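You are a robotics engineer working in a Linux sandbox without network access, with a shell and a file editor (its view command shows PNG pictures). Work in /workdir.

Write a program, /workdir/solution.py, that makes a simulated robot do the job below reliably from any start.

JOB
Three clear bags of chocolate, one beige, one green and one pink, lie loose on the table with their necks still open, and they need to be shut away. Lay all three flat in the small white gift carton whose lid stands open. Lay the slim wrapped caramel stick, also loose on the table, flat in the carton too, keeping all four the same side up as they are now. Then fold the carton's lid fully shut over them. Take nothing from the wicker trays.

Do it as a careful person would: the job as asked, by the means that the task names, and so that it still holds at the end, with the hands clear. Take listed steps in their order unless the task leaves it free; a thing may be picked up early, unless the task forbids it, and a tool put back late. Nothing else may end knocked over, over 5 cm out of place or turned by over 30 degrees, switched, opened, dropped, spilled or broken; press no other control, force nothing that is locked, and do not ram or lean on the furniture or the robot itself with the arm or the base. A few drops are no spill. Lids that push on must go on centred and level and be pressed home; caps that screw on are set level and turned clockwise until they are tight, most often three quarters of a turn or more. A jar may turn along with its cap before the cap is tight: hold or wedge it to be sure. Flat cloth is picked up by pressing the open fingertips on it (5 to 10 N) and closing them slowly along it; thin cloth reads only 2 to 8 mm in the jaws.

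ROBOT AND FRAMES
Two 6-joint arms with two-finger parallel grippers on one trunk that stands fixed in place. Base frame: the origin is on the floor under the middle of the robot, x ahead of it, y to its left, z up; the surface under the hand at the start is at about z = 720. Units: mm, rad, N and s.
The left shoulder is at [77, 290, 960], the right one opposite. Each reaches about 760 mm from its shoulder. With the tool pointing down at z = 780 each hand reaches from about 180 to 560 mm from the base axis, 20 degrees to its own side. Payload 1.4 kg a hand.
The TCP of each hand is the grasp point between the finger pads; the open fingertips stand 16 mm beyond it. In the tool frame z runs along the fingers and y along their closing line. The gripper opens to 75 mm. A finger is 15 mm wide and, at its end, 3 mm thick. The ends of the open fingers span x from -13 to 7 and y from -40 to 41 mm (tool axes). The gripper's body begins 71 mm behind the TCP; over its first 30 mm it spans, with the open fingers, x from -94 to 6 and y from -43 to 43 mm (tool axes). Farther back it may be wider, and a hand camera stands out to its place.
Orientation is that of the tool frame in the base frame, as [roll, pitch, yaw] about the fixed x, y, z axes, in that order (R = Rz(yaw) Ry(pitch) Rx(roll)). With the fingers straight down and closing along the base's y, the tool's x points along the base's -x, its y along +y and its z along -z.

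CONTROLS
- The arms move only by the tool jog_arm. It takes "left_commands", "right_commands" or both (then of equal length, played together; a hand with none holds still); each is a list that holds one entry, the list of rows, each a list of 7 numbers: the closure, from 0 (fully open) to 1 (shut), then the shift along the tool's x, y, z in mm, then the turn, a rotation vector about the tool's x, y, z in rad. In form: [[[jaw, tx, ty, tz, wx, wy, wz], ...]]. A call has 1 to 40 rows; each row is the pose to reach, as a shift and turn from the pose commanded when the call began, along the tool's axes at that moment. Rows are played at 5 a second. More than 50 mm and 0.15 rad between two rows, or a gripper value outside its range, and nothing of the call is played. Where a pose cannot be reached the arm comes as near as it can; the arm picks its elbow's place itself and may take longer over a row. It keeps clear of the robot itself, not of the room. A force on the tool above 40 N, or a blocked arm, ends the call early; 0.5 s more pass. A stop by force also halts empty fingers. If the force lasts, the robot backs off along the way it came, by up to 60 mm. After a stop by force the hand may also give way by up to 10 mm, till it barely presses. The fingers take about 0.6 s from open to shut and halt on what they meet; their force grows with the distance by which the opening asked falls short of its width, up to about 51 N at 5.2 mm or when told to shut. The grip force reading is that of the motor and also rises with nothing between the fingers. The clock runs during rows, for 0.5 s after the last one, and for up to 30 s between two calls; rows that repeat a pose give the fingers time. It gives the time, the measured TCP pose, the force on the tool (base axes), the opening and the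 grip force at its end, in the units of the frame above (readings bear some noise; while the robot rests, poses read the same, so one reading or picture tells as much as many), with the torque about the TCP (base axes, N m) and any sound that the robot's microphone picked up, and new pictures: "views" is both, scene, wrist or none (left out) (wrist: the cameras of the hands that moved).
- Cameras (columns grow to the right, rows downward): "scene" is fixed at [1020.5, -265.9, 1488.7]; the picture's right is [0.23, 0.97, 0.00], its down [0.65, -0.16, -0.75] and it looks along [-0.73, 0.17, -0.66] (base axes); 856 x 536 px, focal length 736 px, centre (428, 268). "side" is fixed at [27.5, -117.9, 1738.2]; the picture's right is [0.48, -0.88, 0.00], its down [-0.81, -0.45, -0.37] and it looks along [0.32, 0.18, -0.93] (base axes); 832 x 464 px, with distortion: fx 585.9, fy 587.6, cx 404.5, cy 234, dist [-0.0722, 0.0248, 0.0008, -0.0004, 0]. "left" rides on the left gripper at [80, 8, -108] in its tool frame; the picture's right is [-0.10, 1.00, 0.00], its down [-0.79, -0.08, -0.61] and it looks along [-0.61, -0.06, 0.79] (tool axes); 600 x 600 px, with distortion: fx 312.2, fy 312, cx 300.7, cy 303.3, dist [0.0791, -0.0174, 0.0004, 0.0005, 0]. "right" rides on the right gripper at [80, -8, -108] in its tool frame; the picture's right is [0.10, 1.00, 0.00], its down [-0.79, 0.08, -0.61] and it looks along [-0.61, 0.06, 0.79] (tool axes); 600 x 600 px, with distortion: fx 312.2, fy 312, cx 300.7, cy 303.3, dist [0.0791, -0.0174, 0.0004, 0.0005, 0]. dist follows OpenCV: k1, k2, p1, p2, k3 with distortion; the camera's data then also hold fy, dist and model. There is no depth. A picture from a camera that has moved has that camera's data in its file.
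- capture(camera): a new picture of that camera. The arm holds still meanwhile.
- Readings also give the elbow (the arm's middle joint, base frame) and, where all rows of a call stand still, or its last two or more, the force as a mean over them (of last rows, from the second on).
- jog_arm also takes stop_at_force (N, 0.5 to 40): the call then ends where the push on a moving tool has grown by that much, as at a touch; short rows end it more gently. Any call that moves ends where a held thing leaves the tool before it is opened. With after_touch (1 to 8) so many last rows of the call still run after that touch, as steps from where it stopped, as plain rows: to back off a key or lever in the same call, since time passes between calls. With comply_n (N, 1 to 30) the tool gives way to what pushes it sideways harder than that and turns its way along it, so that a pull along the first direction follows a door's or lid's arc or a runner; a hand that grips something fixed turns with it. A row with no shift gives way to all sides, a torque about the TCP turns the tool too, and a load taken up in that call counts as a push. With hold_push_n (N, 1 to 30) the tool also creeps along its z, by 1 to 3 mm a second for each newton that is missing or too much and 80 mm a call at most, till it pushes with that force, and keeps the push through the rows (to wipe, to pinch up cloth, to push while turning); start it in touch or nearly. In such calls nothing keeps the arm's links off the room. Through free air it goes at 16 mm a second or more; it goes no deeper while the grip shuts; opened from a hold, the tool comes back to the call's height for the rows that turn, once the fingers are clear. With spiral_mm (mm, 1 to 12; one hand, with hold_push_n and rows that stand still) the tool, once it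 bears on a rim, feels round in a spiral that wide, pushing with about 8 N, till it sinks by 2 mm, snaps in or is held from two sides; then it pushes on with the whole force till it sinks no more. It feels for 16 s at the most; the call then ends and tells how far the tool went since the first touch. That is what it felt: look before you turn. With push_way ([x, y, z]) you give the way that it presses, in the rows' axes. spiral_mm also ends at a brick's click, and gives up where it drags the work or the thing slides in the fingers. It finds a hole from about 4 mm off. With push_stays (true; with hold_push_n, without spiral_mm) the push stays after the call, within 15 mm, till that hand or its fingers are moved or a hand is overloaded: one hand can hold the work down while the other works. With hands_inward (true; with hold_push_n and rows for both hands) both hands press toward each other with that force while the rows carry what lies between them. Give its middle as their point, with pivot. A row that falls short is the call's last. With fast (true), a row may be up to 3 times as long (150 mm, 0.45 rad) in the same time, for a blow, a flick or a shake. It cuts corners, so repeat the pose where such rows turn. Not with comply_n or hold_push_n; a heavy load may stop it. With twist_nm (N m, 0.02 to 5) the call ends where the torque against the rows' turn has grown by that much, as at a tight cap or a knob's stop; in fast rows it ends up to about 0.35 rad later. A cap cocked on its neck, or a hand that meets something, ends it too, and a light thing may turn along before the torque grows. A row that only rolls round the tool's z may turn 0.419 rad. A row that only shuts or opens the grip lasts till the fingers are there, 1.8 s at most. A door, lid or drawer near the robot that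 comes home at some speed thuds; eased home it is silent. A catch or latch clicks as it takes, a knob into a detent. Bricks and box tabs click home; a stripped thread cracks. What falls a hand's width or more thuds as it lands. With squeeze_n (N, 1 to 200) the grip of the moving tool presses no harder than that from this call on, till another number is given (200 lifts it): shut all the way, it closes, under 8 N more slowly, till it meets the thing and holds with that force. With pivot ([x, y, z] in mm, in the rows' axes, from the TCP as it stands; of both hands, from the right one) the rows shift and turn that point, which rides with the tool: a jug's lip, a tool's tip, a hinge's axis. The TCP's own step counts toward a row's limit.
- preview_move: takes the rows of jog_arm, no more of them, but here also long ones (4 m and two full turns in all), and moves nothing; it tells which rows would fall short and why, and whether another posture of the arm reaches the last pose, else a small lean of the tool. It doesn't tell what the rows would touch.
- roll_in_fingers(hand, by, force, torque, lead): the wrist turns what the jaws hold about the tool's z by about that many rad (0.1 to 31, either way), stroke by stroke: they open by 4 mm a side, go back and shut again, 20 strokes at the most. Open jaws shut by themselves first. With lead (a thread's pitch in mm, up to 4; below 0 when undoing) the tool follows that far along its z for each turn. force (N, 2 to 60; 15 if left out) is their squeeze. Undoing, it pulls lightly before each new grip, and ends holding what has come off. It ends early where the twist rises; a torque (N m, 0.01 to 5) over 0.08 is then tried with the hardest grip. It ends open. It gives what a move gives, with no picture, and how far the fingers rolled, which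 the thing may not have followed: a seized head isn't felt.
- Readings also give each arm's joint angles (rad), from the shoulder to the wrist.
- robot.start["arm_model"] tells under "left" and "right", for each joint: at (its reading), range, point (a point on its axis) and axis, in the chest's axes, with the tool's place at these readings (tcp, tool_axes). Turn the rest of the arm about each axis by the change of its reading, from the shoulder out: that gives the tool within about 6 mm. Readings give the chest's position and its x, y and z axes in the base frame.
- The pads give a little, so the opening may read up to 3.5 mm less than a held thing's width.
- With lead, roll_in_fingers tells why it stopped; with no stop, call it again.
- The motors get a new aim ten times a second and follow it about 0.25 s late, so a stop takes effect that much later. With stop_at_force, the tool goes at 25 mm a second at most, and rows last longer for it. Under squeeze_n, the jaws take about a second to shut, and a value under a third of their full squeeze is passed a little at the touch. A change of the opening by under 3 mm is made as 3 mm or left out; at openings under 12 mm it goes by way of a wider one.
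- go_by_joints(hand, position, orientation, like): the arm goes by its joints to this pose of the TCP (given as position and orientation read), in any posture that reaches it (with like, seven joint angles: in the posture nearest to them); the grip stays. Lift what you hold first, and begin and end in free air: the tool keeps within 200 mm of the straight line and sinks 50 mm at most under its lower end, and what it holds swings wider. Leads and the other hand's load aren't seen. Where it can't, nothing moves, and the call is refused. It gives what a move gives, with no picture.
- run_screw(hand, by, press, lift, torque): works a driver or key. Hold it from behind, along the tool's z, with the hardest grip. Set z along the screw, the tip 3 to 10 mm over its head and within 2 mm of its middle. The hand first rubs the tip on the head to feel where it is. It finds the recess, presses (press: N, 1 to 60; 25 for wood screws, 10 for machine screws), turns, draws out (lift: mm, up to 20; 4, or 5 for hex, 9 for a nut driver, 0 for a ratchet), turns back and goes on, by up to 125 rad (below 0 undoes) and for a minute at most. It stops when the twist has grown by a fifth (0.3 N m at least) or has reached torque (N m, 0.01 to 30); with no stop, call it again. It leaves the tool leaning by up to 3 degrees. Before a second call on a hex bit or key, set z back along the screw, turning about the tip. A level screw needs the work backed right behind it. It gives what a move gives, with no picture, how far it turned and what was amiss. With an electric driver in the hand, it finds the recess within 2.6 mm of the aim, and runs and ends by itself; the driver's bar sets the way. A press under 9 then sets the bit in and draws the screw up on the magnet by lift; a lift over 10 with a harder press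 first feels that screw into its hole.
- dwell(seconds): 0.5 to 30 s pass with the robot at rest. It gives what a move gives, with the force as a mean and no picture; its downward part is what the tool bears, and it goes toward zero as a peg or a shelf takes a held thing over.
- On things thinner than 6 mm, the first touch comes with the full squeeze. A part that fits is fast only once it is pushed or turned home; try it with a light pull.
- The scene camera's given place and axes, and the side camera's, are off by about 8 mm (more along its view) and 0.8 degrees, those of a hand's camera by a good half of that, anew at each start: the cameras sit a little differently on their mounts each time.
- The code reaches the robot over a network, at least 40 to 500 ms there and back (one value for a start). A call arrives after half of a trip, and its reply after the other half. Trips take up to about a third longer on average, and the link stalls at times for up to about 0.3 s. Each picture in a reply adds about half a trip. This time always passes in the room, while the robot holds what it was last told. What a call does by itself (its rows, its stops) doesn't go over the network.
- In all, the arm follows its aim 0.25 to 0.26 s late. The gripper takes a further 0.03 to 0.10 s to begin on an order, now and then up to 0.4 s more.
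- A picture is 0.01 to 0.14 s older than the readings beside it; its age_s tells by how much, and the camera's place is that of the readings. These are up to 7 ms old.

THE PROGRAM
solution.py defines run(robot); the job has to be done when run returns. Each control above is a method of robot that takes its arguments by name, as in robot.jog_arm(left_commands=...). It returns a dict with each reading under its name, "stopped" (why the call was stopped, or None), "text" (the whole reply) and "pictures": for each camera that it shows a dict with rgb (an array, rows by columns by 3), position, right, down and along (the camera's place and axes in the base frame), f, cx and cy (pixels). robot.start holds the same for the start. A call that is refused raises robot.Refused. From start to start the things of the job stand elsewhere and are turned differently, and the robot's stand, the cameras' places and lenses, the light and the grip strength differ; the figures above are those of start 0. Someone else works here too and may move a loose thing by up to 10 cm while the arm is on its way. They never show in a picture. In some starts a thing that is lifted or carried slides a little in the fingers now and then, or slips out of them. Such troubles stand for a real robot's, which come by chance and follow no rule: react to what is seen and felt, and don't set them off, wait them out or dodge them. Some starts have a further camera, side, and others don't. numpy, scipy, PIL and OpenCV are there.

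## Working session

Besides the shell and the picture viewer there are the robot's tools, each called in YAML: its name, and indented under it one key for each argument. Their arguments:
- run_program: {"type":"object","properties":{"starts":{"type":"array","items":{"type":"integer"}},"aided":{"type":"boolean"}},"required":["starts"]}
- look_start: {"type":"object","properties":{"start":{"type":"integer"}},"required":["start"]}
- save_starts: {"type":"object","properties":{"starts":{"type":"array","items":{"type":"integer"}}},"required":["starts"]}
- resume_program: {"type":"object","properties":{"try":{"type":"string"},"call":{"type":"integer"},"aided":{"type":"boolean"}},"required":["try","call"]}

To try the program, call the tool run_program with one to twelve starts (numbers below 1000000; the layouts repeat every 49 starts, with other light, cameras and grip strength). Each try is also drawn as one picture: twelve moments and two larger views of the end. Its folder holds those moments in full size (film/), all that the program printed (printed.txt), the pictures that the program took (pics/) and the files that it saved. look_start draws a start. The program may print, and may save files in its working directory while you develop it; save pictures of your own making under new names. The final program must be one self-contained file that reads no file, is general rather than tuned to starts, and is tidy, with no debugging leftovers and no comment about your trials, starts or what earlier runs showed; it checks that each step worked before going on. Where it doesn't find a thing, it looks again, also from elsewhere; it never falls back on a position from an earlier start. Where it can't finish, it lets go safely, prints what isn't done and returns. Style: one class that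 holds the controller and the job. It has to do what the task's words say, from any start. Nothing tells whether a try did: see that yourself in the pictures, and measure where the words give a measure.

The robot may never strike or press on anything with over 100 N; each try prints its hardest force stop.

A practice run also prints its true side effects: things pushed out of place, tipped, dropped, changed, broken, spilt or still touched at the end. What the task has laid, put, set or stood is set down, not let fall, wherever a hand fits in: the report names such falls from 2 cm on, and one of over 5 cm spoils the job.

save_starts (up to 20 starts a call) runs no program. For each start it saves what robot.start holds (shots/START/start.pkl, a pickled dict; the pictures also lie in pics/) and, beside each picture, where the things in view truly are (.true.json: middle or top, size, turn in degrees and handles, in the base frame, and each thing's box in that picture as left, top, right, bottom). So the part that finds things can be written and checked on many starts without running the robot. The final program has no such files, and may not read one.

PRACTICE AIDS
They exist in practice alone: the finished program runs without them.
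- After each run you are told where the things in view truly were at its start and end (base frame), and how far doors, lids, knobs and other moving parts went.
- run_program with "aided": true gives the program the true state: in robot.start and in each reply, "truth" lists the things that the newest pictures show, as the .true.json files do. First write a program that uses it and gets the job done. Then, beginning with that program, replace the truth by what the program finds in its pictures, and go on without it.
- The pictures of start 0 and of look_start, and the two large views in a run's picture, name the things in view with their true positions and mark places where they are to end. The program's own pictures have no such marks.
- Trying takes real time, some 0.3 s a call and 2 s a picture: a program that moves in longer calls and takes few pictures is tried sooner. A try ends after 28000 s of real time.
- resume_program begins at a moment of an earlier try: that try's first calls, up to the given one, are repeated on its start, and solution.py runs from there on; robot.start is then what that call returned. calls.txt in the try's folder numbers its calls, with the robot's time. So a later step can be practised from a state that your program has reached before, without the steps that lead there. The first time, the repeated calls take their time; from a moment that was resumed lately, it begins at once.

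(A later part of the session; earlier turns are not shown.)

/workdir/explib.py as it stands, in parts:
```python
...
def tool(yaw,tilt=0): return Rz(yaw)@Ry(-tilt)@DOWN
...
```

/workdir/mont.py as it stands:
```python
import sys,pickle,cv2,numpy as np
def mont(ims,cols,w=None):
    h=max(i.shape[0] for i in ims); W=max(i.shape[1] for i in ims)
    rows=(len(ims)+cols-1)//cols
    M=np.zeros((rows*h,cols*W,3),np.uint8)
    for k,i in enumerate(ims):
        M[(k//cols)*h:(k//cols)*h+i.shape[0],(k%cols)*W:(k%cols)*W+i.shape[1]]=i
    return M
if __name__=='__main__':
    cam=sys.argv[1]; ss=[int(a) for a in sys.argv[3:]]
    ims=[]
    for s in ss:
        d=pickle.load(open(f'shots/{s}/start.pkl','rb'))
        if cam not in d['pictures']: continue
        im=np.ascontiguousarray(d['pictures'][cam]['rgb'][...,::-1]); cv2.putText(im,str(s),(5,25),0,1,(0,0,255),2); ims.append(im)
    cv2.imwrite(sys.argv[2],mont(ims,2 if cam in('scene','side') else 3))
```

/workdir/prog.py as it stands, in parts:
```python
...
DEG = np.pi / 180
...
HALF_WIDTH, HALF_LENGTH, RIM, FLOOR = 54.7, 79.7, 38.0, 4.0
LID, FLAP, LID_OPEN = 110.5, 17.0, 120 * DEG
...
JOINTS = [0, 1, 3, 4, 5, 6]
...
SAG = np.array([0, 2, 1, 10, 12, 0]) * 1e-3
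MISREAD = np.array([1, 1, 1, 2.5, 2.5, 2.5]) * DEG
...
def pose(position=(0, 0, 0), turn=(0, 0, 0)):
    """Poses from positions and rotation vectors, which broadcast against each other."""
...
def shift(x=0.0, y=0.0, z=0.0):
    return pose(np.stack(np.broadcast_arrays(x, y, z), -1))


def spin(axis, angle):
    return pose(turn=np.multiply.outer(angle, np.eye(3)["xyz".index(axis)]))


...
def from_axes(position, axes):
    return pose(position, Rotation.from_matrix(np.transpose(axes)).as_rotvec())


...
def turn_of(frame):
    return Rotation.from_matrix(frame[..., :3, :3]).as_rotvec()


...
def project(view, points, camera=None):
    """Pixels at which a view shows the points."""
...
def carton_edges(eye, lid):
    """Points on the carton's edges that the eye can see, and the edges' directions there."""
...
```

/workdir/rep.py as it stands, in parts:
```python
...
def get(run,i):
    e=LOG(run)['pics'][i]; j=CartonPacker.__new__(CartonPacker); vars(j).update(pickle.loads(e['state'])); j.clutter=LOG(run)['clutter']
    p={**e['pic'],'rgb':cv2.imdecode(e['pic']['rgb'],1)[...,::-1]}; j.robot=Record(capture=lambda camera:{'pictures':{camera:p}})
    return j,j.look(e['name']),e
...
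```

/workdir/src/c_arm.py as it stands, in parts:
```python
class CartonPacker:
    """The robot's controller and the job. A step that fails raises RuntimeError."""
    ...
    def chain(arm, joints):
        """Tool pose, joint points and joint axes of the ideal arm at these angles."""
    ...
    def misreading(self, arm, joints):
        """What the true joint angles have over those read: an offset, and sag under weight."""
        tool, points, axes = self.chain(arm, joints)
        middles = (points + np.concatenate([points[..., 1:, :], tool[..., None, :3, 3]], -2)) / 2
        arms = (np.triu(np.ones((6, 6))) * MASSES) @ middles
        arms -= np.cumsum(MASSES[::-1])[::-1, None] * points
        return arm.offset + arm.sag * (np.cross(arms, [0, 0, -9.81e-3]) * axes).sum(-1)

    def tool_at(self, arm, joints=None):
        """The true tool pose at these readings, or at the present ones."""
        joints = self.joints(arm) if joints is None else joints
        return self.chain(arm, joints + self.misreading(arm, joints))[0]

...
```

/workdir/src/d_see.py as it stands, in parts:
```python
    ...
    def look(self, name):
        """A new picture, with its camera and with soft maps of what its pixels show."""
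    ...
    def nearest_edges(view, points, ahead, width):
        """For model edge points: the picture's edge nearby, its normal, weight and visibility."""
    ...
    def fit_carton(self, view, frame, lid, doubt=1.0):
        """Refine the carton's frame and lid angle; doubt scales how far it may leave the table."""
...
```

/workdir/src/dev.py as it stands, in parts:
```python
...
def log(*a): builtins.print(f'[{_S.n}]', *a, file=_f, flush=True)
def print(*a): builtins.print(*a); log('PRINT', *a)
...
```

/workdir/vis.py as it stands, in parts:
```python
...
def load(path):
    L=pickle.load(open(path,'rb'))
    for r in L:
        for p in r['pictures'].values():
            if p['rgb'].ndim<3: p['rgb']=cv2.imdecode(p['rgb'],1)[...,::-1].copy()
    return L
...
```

```bash
cd /workdir && cat > t4.py <<'E'
from rep import *
import vis
O=pickle.load(open('fits.pkl','rb')); R=[]
for s in (0,1,2,4):
    L0=vis.load(f'runs/005_start{s}/log.pkl')[0]; j=CartonPacker(Record(start=L0)); G=[o for o in O if o['s']==s and o['m']['good'].sum()>.74*o['m']['seen']]; V=[]
    L=vis.load(f'runs/005_start{s}/log.pkl')
    C=from_axes(G[0]['c'],G[0]['Rc'].T)
    for o in G:
        r=[r for r in L if r['clock']==o['r']['clock']][0]; j.readings=r; j.robot=Record(capture=lambda camera:r); v=j.look(o['h']); v.camera=C@from_axes(o['pose'][0],o['pose'][1].T)
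        f=j.fit_carton(v,C,LID_OPEN,30)
        if f.share>.75: V.append(dict(h=v.name,q=v.joints,c=inv(v.camera)@f.frame,spread=f.spread,met=f.met,share=f.share))
    R.append((f'005_start{s}',C,j.arms,V)); print(len(V),C[:3,3])
pickle.dump(R,open('cal5.pkl','wb'))
E
python3 t4.py; cat > t3.py <<'E'
from rep import *
R=pickle.load(open('cal5.pkl','rb'))+pickle.load(open('cal.pkl','rb')); j=CartonPacker.__new__(CartonPacker)
def fit(C,a,G,mode):
    q=np.array([v['q'] for v in G]); c=np.array([v['c'] for v in G])
    W=np.array([np.linalg.cholesky(inv(4*v['spread']+np.diag([.1]*3+[4e-6]*3))).T for v in G])
    def err(x):
        a.offset,a.sag=x[:6]*MISREAD,SAG*(1+.5*x[6:12]); a.mount=a.given_mount@pose(3*x[12:15],.4*DEG*x[15:18]); T=j.tool_at(a,q); d=15*x[21:24]
        if 'b' in mode: T=pose(d)@T
        if 't' in mode: T=T@pose(d)
        for k in range(5):
            if str(k) in mode:
                qq=q.copy(); qq[:,k+1:]=a.at[k+1:]; T=pose((j.chain(a,qq)[0]@inv(a.tool))[:,:3,:3]@d)@T
        if 'r' in mode: T=pose(a.points[0],.01*x[24:27])@pose(-a.points[0])@T
        e=inv(C@shift(*.5*x[18:20])@spin('z',.005*x[20]))@T@a.mount@c; return np.c_[e[:,:3,3],turn_of(e)]
    r=least_squares(lambda x:np.r_[(W@err(x)[...,None]).ravel(),x],np.zeros(27)); return r,err(r.x)
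if __name__=='__main__':
 for run,C,arms,V in R:
  for h,a in arms.items():
    G=[v for v in V if v['h']==h]; o=f'{run[9:]} {h[0]} n{len(G)}'
    for mode in ('','t','0','1','2','3','4','br','b'):
        r,e=fit(C,a,G,mode); o+=f' {mode}:{r.cost:.0f}'
    print(o,f"rms{np.sqrt((e[:,:3]**2).mean()):.1f},{np.sqrt((e[:,3:]**2).mean())/DEG:.2f} off{(a.offset/DEG).round(1)} m{(3*r.x[12:15]).round(1)} d{(15*r.x[21:24]).round()} sag{(a.sag[1:5]*1e3).round(1)}")
E
OMP_NUM_THREADS=1 python3 t3.py
```

```text
26 [327.  29. 720.]
27 [420.  78. 720.]
31 [455.  37. 720.]
22 [300.  -4. 720.]
0 l n16 :69 t:68 0:64 1:63 2:68 3:66 4:67 br:48 b:60 rms0.7,0.44 off[-0.2 -2.5  0.6 -0.7  0.2 -2.7] m[0.1 1.2 2.3] d[-1. -5. -6.] sag[ 2.   0.9  8.  13.7]
0 r n10 :60 t:58 0:51 1:55 2:54 3:57 4:58 br:29 b:33 rms2.0,0.69 off[ 0.1 -0.1  0.2 -3.8  0.1 -2.4] m[-0.3  0.7  8.3] d[-12.  -0.   5.] sag[0.8 0.9 4.7 7.3]
1 l n13 :249 t:243 0:200 1:226 2:226 3:234 4:215 br:53 b:82 rms0.9,0.62 off[-0.4 -2.  -0.1 -4.4 -1.7 -0.8] m[ 1.7 -1.  -5.5] d[-18.   2.  -5.] sag[ 2.   0.8  0.9 10. ]
1 r n14 :256 t:255 0:229 1:239 2:239 3:218 4:234 br:58 b:116 rms1.2,0.73 off[ 0.5 -2.2  1.1  2.7  2.5  3.9] m[ 0.4 -1.6 -2.6] d[17.  7. -6.] sag[ 2.2  1.1  4.  12.8]
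2 l n15 :134 t:133 0:99 1:118 2:109 3:123 4:123 br:49 b:54 rms0.7,0.48 off[-0.1 -1.5  0.6 -4.5 -0.  -1.7] m[ 3.6 -0.2 -1.1] d[-16.  -1.   2.] sag[1.5 0.9 5.2 8.8]
2 r n16 :88 t:86 0:74 1:76 2:76 3:77 4:77 br:54 b:86 rms1.0,0.56 off[ 0.4 -1.4  1.5 -1.7  1.   1.6] m[ 4.4 -0.2  3. ] d[2. 1. 1.] sag[1.6 0.9 1.7 2.4]
4 l n10 :92 t:90 0:86 1:87 2:83 3:83 4:86 br:63 b:68 rms0.9,0.39 off[ 0.3 -2.2  1.1 -1.3  1.3 -5.4] m[-2.6  1.3 -1.8] d[  1. -11.  -0.] sag[ 2.7  1.   8.3 16. ]
4 r n12 :167 t:163 0:165 1:165 2:166 3:165 4:165 br:156 b:161 rms5.2,1.75 off[ 1.2 -1.6 -0.  -1.   3.2  0.2] m[3.6 3.  6. ] d[-1.  5. -7.] sag[2.  0.8 8.4 6. ]
0 l n6 :16 t:15 0:16 1:15 2:15 3:15 4:15 br:10 b:12 rms0.5,0.31 off[-0.8 -1.2 -0.1 -1.   0.2 -3.6] m[0.7 0.7 3.8] d[-6. -6.  0.] sag[ 1.9  1.   9.  10.4]
0 r n6 :29 t:27 0:24 1:24 2:24 3:22 4:22 br:17 b:22 rms0.7,0.56 off[-0.3 -0.8  1.  -4.2 -0.5 -2.6] m[0.3 3.5 5.4] d[-10.   1.   3.] sag[1.2 1.  2.1 8.4]
1 l n6 :75 t:60 0:52 1:62 2:64 3:61 4:43 br:27 b:33 rms2.0,0.58 off[-0.7 -1.3 -1.1 -3.8 -1.8 -1.1] m[-0.9 -0.7 -4.9] d[-20.   2.  -6.] sag[ 1.4  0.9  7.  -0.6]
1 r n5 :35 t:30 0:29 1:33 2:29 3:33 4:29 br:17 b:20 rms1.4,0.76 off[-0.8 -1.4  0.4  2.6  2.4  2.4] m[-1.9 -2.8 -0.2] d[ 6. 10. -4.] sag[1.6 1.  2.7 5.6]
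18 l n6 :34 t:32 0:14 1:19 2:22 3:21 4:21 br:13 b:19 rms1.5,0.85 off[ 0.4 -1.8  0.5 -3.  -1.   2.7] m[ 0.3 -5.1  1.2] d[-5.  5. -6.] sag[1.7 1.1 9.3 3.5]
18 r n5 :19 t:17 0:15 1:17 2:15 3:17 4:16 br:11 b:17 rms0.8,0.49 off[-0.8 -0.2  0.4  1.2  1.2 -0.4] m[-2.5 -3.9  0.3] d[2. 4. 2.] sag[0.8 1.1 8.5 3.3]
2 l n5 :37 t:31 0:28 1:27 2:24 3:35 4:31 br:11 b:12 rms1.2,0.31 off[ 0.2 -0.4  0.3 -5.1 -0.1 -1.2] m[ 1.8 -1.5 -1.3] d[-16.   5.   8.] sag[ 1.5  1.   5.8 11.1]
2 r n6 :28 t:26 0:23 1:23 2:23 3:22 4:24 br:20 b:27 rms1.4,0.39 off[-0.1 -0.8  0.8 -1.5  1.1  1.1] m[ 4.2 -2.1  2.4] d[-1.  4.  2.] sag[1.9 1.  2.7 6.7]
3 l n5 :103 t:89 0:77 1:64 2:92 3:87 4:83 br:9 b:13 rms0.6,0.60 off[ 0.1 -0.3  0.5  4.2  1.5 -3.6] m[-2.5  0.1  1.1] d[23. -4. -1.] sag[ 1.4  1.   9.4 14.7]
3 r n5 :8 t:5 0:7 1:8 2:7 3:7 4:6 br:5 b:6 rms0.4,0.19 off[-0.2 -1.1 -0.3  0.1  0.4 -0.1] m[1.7 3.3 3.8] d[-1.  5. -5.] sag[ 1.2  0.9  4.6 11.7]
```

```bash
cd /workdir && cat > t5.py <<'E'
from t3 import *
from scipy.optimize import minimize
names=[f'off{i}' for i in range(6)]+[f'sag{i}' for i in range(1,5)]+['mx','my','mz']+['mrx','mry','mrz']+['bx','by','bz']+['brx','bry']+[f'bl{i}' for i in range(1,5)]+[f'lr{i}' for i in range(1,6) for _ in range(3)]+[f'lt{i}' for i in range(1,6) for _ in range(3)]+['scale','c','c','cy']
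sig0=np.r_[MISREAD,[1e-3,1e-3,4e-3,4e-3],[3]*3,[.007]*3,[10]*3,[.008]*2,[.003]*4,[.003]*15,[1]*15,.003,.4,.4,.005]
def model(a,q,c,C,x):
    a.offset,a.sag=np.zeros(6),np.ones(6); tq=j.misreading(a,q); qq=q+x[:6]+np.r_[0,x[6:10],0]*tq+np.r_[0,x[21:25],0]*np.tanh(tq/.05)
    turn=(qq-a.at)[...,None,None]; L=np.eye(4)+np.sin(turn)*a.twists+(1-np.cos(turn))*(a.twists@a.twists); T=pose(a.points[0]+x[16:19],np.r_[x[19:21],0])@pose(-a.points[0])@L[:,0]
    for i in range(1,6): T=T@pose(a.points[i]+x[37+3*i:40+3*i],x[22+3*i:25+3*i])@pose(-a.points[i])@L[:,i]
    c=c.copy(); c[:,:3,3]*=1+x[55]
    e=inv(C@shift(*x[56:58])@spin('z',x[58]))@T@a.tool@a.given_mount@pose(x[10:13],x[13:16])@c; return np.c_[e[:,:3,3],turn_of(e)].ravel()
D=[]
for run,C,arms,V in R:
  for h,a in arms.items():
    G=[v for v in V if v['h']==h]; r,e=fit(C,a,G,'br'); G=[g for g,k in zip(G,e) if norm(k[:3])<3.5 and norm(k[3:])<2.2*DEG]
    q=np.array([v['q'] for v in G]); c=np.array([v['c'] for v in G]); x=np.zeros(59); x[:6]=a.offset; x[6:10]=a.sag[1:5]; x[10:13]=3*r.x[12:15]; x[16:19]=15*r.x[21:24]
    f=model(a,q,c,C,x); J=np.array([(model(a,q,c,C,x+np.eye(59)[i]*sig0[i]*.01)-f)/.01 for i in range(59)]).T
    D.append((J,J@(x/sig0)-f,[v['spread'] for v in G]))
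from scipy.linalg import block_diag
U=list(dict.fromkeys(names)); gi=np.array([U.index(n) for n in names]); S=[block_diag(*d[2]) for d in D]
def nll(p,show=False):
    s=np.exp(p[gi]); s[-3:]=1; Ks=[]; A=np.eye(59)*np.where([n[:2] in('lr','lt','c','cy') for n in names],1e6,.3); b=0; t=0
    for (J,y,_),sp in zip(D,S):
        K=(J*s**2)@J.T+np.exp(2*p[-3])*sp+np.diag(np.tile([(.3*np.exp(p[-2]))**2]*3+[(.002*np.exp(p[-1]))**2]*3,len(y)//6)); Lc=np.linalg.cholesky(K); Z=np.linalg.solve(Lc,np.c_[J,y]); A=A+Z[:,:-1].T@Z[:,:-1]; b=b+Z[:,:-1].T@Z[:,-1]; t+=np.log(np.diag(Lc)).sum()+.5*Z[:,-1]@Z[:,-1]
    mu=np.linalg.solve(A,b)
    if show: print(*[f"{n} {mu[names.index(n)]*sig0[names.index(n)]:.4f}±{s[names.index(n)]*sig0[names.index(n)]:.4f};" for n in U],'noise',np.exp(p[-3:])*[1,.3,2])
    return t-.5*b@mu+.1*p@p
r=minimize(nll,np.zeros(len(U)+3),method='L-BFGS-B',options=dict(maxiter=60)); print(nll(r.x,True))
E
OMP_NUM_THREADS=1 python3 t5.py
```

```text
off0 0.0020±0.0063; off1 0.0033±0.0016; off2 0.0087±0.0026; off3 -0.0331±0.0477; off4 0.0085±0.0217; off5 -0.0085±0.0375; sag1 0.0008±0.0001; sag2 -0.0002±0.0005; sag3 0.0044±0.0010; sag4 0.0059±0.0015; mx 2.4691±2.6960; my 0.0271±2.8608; mz 0.7090±3.8835; mrx 0.0003±0.0063; mry -0.0101±0.0018; mrz 0.0092±0.0014; bx -5.3478±11.1559; by 1.2574±2.8030; bz 0.1260±1.4337; brx -0.0021±0.0040; bry -0.0186±0.0028; bl1 0.0001±0.0011; bl2 0.0003±0.0016; bl3 0.0028±0.0004; bl4 0.0019±0.0010; lr1 -0.0000±0.0012; lr2 -0.0000±0.0011; lr3 -0.0000±0.0013; lr4 -0.0000±0.0007; lr5 0.0000±0.0018; lt1 -0.0000±0.7232; lt2 0.0000±0.2052; lt3 -0.0000±0.3425; lt4 0.0000±0.2615; lt5 0.0000±0.9194; scale 0.0064±0.0014; c 0.0000±0.4000; cy -0.0000±0.0050; noise [1.22 0.68 2.52]
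-1537.8601352704793
```

```bash
cd /workdir && cat > t6.py <<'E'
from rep import *
import vis
R=pickle.load(open('cal5.pkl','rb'))+pickle.load(open('cal.pkl','rb')); ims=[]
for run,C,arms,V in R:
    if run[:3]=='005': L=vis.load(f'runs/{run}/log.pkl'); j=CartonPacker(Record(start=L[0]))
    for k,o in enumerate(V):
        if run[:3]=='005':
            r=[r for r in L if o['h'] in r['pictures'] and np.allclose(np.array(r[o['h']+'_joint angles'])[JOINTS],o['q'])][0]; j.readings=r; j.robot=Record(capture=lambda camera:r); v=j.look(o['h'])
        else: j,v,e=get(run,o['i'])
        v.camera=inv(o['c']); o['v']=Record(f=v.f,centre=v.centre,dist=v.dist,camera=v.camera,rgb=v.rgb.astype(np.uint8),hidden=v.hidden.astype(np.uint8),hand=True)
        if run in('009_start3','009_start2') and k in(0,1,2,5,6):
            pts,_=carton_edges(v.camera[:3,3],LID_OPEN); u=project(v,pts); x0,y0=np.maximum(u.min(0)-8,0).astype(int); x1,y1=(u.max(0)+8).astype(int); s=460/max(x1-x0,y1-y0)
            im=cv2.resize(o['v'].rgb[y0:y1,x0:x1,::-1],None,fx=s,fy=s,interpolation=cv2.INTER_CUBIC)
            for p in (u-[x0,y0]+.5)*s-.5: cv2.circle(im,tuple(np.round(p*8).astype(int).tolist()),8,(0,0,255),-1,shift=3)
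            ims.append(im[:460,:460])
pickle.dump(R,open('/tmp/calv.pkl','wb')); cv2.imwrite('v/a.png',mont(ims[:2]+ims[4:8],3))
E
python3 t6.py
```

```text
(no output)
```

View /workdir/v/a.png

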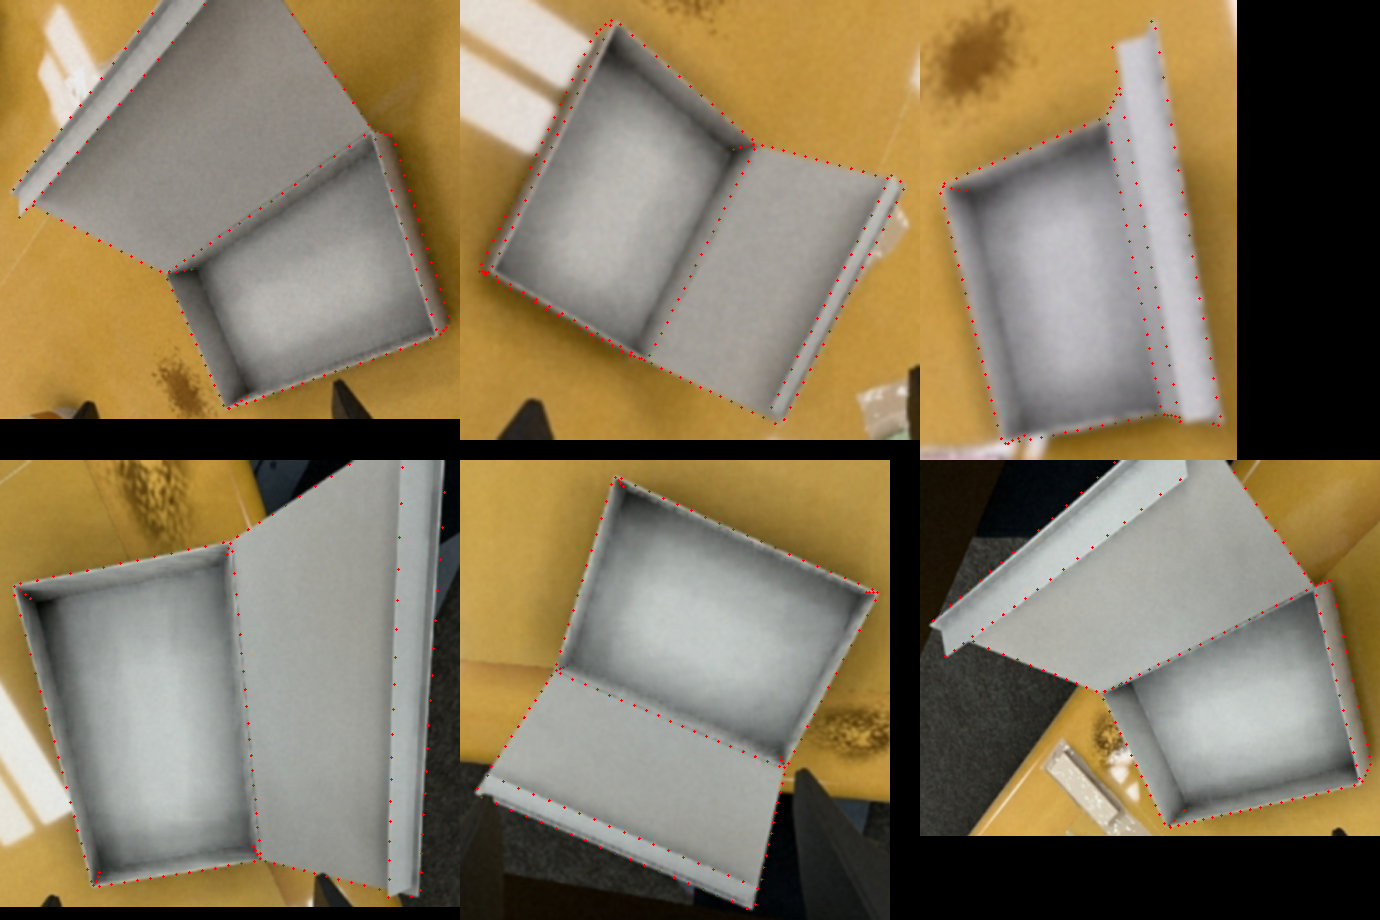

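```bash
cd /workdir && cat > t7.py <<'E'
from rep import *
R=pickle.load(open('/tmp/calv.pkl','rb')); j=CartonPacker.__new__(CartonPacker)
GN='foot_xb foot_xf foot_y foot_z rimb_x rimb_z rimf_x rimf_z rime_y rime_z near lid_y lid_n top_u top_n flap_u flap_n lidang cx cy'.split()
u_,n_=np.array([[-np.cos(LID_OPEN),0,np.sin(LID_OPEN)],[np.sin(LID_OPEN),0,np.cos(LID_OPEN)]])
def basis(p,al,eye):
    B=np.zeros((len(GN),3)); X,Y,Z=np.eye(3); sx,sy=np.sign(p[:2]); s=lambda n,v:B.__setitem__(GN.index(n),v); ax=abs(al).argmax()
    if p[2]<RIM-.01:
        if ax!=0: s('foot_xb' if sx>0 else 'foot_xf',sx*X)
        if ax!=1: s('foot_y',sy*Y)
        s('foot_z',Z)
    elif p[2]<RIM+.01:
        o=sy*Y if ax==0 else sx*X; n='rime' if ax==0 else 'rimb' if sx>0 else 'rimf'; s(n+('_y' if ax==0 else '_x'),o); s(n+'_z',Z)
        if (eye-p)@o>0: s('near',o)
    else:
        r=p-[HALF_WIDTH,0,RIM]
        if ax!=1: s('lid_y',sy*Y); s('lid_n',n_); s('lidang',n_*(r@u_-55)*DEG)
        else: n='top' if r@n_>-5 else 'flap'; s(n+'_u',u_); s(n+'_n',n_)
    return B
sig=np.r_[np.array([.4,.3,.3,2.5,2.5,2.5])*DEG,[.5e-3,.5e-3,2e-3,2e-3],[3]*3,[.006]*3,[12,8,2],.4,.4,.005]
def cams(a,q,C,x):
    x=x*sig; a.offset,a.sag=x[:6],np.r_[0,x[6:10]+[1e-3,.5e-3,6e-3,7e-3],0]
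    return inv(C@shift(*x[19:21])@spin('z',x[21]))@pose(x[16:19])@j.tool_at(a,q)@a.given_mount@pose(x[10:13],x[13:16])
Gs=[Record(run=run,a=a,C=C,V=[o['v'] for o in V if o['h']==h],q=np.array([o['q'] for o in V if o['h']==h]),x=np.zeros(22)) for run,C,arms,V in R for h,a in arms.items()]
g=np.zeros(len(GN))
for it,width in enumerate((2.5,4,3,2.5,2,2)):
    for G in Gs:
        G.M=[]
        for v,cam in zip(G.V,cams(G.a,G.q,G.C,G.x)):
            if it: v.camera=cam
            p,al=carton_edges(v.camera[:3,3],LID_OPEN); B=np.array([basis(*z,v.camera[:3,3]) for z in zip(p,al)]); w=Record(**vars(v)); w.rgb=v.rgb.astype(np.float32); w.hidden=v.hidden.astype(np.float32)
            G.M.append((p,B,*j.nearest_edges(w,p+g@B,p+g@B+al,width)[:3]))
    for k in range(4):
        A=np.eye(len(g))/4; b=-g/4; E=[]
        for G in Gs:
            f=lambda x,g:np.concatenate([((project(v,p+g@B,c)+g[-2:]-t)*n).sum(1) for v,c,(p,B,t,n,w) in zip(G.V,cams(G.a,G.q,G.C,x),G.M)])
            r=f(G.x,g); w=np.concatenate([m[4] for m in G.M]); E.append(r[w>.5]); w=w/np.sqrt(1+(r/(30 if it==0 and k<2 else width/4))**2)
            Jx=np.array([(f(G.x+d*.01,g)-r)*100*w for d in np.eye(22)]).T; Jg=np.array([(f(G.x,g+d*.01)-r)*100*w for d in np.eye(len(g))]).T
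            G.H=inv(Jx.T@Jx+np.eye(22)); G.b=-Jx.T@(r*w)-G.x; G.K=Jx.T@Jg; A+=Jg.T@Jg-G.K.T@G.H@G.K; b+=-Jg.T@(r*w)-G.K.T@G.H@G.b
        dg=np.linalg.solve(A,b)*(it>1); g=g+dg
        for G in Gs: G.x=G.x+G.H@(G.b-G.K@dg)
    print(it,np.percentile(abs(np.concatenate(E)),[50,90]))
print(*[f'{n} {v:.2f}±{s:.2f};' for n,v,s in zip(GN,g,np.sqrt(np.diag(inv(A))))])
X=np.array([G.x*sig for G in Gs]); X[:,:6]/=DEG; X[:,6:10]*=1e3; X[:,13:16]/=DEG
np.set_printoptions(precision=1)
for G,x in zip(Gs,X): print(G.run[2:3],G.run[9:],G.a.hand[0],x[:19])
print(X.mean(0)[:19],X.std(0)[:19],sep='\n')
E
OMP_NUM_THREADS=1 python3 t7.py
```

```text
0 [0.66 1.86]
1 [0.64 1.99]
2 [0.5  1.62]
3 [0.45 1.45]
4 [0.39 1.23]
5 [0.39 1.2 ]
foot_xb -0.16±0.73; foot_xf 1.08±0.73; foot_y 0.67±0.05; foot_z -1.14±0.46; rimb_x 0.12±0.73; rimb_z -1.66±0.46; rimf_x 1.67±0.73; rimf_z -0.22±0.46; rime_y 1.00±0.05; rime_z -0.52±0.46; near -0.77±0.05; lid_y 0.92±0.05; lid_n 0.63±0.67; top_u -0.16±0.55; top_n 1.93±0.67; flap_u -1.06±0.54; flap_n 2.67±0.67; lidang 0.46±0.07; cx 0.46±0.10; cy -0.74±0.16;
5 0 l [-0.3 -0.7  0.  -1.   0.1 -2.9 -0.2 -0.   1.  -0.2  0.3  0.2  1.3  0.  -0.1 -0.  -4.  -1.3 -1.4]
5 0 r [  0.2  -0.2  -0.2  -3.2   0.   -2.3  -0.5  -0.3  -1.2  -1.    1.1   1.8   7.9   0.5   0.   -0.1 -11.8  -0.6   2. ]
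5 1 l [ -0.4   0.1  -0.6  -5.   -1.7  -0.9  -0.7  -0.6  -2.1  -0.4   4.   -2.1  -5.3  -0.    0.   -0.1 -23.7   5.6   1.2]
5 1 r [ 0.4 -0.4  0.7  2.4  2.3  3.9  0.2  0.1 -3.4 -0.8  0.9 -4.2 -4.6 -0.5 -0.3 -0.1 15.8  4.2 -0. ]
5 2 l [ -0.2  -0.4   0.3  -4.4   0.   -1.9  -0.5  -0.2  -5.3  -2.    3.4   1.5  -3.2   0.1   0.1  -0.  -17.8  -0.8   3.3]
5 2 r [ 0.2 -0.2  0.9 -2.   1.   1.6 -0.5  0.2 -2.6 -3.7  4.6 -1.2  3.2 -0.4 -0.2 -0.3 -2.2 -1.1  4. ]
5 4 l [ 0.5 -0.5 -0.3 -0.8  2.2 -5.1 -0.1 -0.3 -1.2  0.2 -3.2  0.3 -1.9 -0.7 -0.2  0.1 -5.9 -7.6  0.9]
5 4 r [ 0.8 -0.3 -0.  -1.8  3.4  0.2 -0.3 -0.1  1.7 -0.4  3.2 -1.1  5.8 -0.7 -0.2 -0.2 -6.2  3.9 -0.4]
8 0 l [-0.5 -0.3 -0.5 -0.8  0.2 -3.5 -0.   0.   0.5 -0.5  1.2  0.3  3.1  0.3 -0.2 -0.2 -5.9 -2.4  0.4]
8 0 r [ -0.2  -0.4   0.3  -3.6  -0.4  -2.7  -0.5  -0.1  -3.9  -1.2  -0.3   4.    6.8   0.6  -0.   -0.1 -12.   -0.1   1.5]
9 1 l [ -0.4  -0.3  -0.7  -4.3  -1.8  -0.9  -0.4  -0.5  -2.9  -1.9  -0.6  -1.5  -6.    0.1   0.6   0.5 -20.2   5.   -0.5]
9 1 r [-0.5 -0.3  0.2  2.7  2.4  2.5 -0.8  0.1 -3.3  0.7 -3.3 -4.9 -0.7 -0.1  0.1  0.2  6.8  6.9 -1.2]
9 18 l [ 0.2 -0.5  0.1 -3.1 -0.9  2.6 -1.1  0.6  0.6 -0.4 -0.8 -6.   0.7  0.5  0.4  0.2 -8.1  5.4 -2.5]
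9 18 r [-0.  -0.2 -0.1  1.8  1.1  0.4 -0.6  0.1  2.8 -2.1 -3.5 -4.5 -0.9  0.4 -0.1  0.1  5.7 -1.  -0. ]
9 2 l [ -0.2  -0.1   0.1  -4.5  -0.1  -2.   -0.   -0.4  -3.2  -0.9   2.7   1.7  -4.8  -0.2   0.1   0.  -17.7   0.9   3.5]
9 2 r [ 0.  -0.3  0.2 -1.   0.9  1.2 -0.4 -0.  -2.7 -2.2  2.6 -1.1  1.6 -0.7 -0.  -0.1 -1.3  0.9 -0.3]
9 3 l [-0.3 -0.2  0.4  4.2  1.6 -4.1 -0.9  0.4  1.1 -0.3 -3.1  1.   0.7  0.4  0.   0.2 19.5 -3.9 -1.2]
9 3 r [-0.6 -0.2 -0.1 -0.3  0.4 -0.9 -1.  -0.2 -3.   1.7  3.1  3.6  3.2  0.2 -0.2 -0.3 -5.4  3.4 -2.1]
[-0.1 -0.3  0.  -1.4  0.6 -0.8 -0.5 -0.1 -1.5 -0.8  0.7 -0.7  0.4 -0.  -0.  -0.  -5.2  1.   0.4]
[ 0.4  0.2  0.4  2.6  1.4  2.4  0.3  0.3  2.2  1.2  2.6  2.8  4.1  0.4  0.2  0.2 11.4  3.7  1.9]
```

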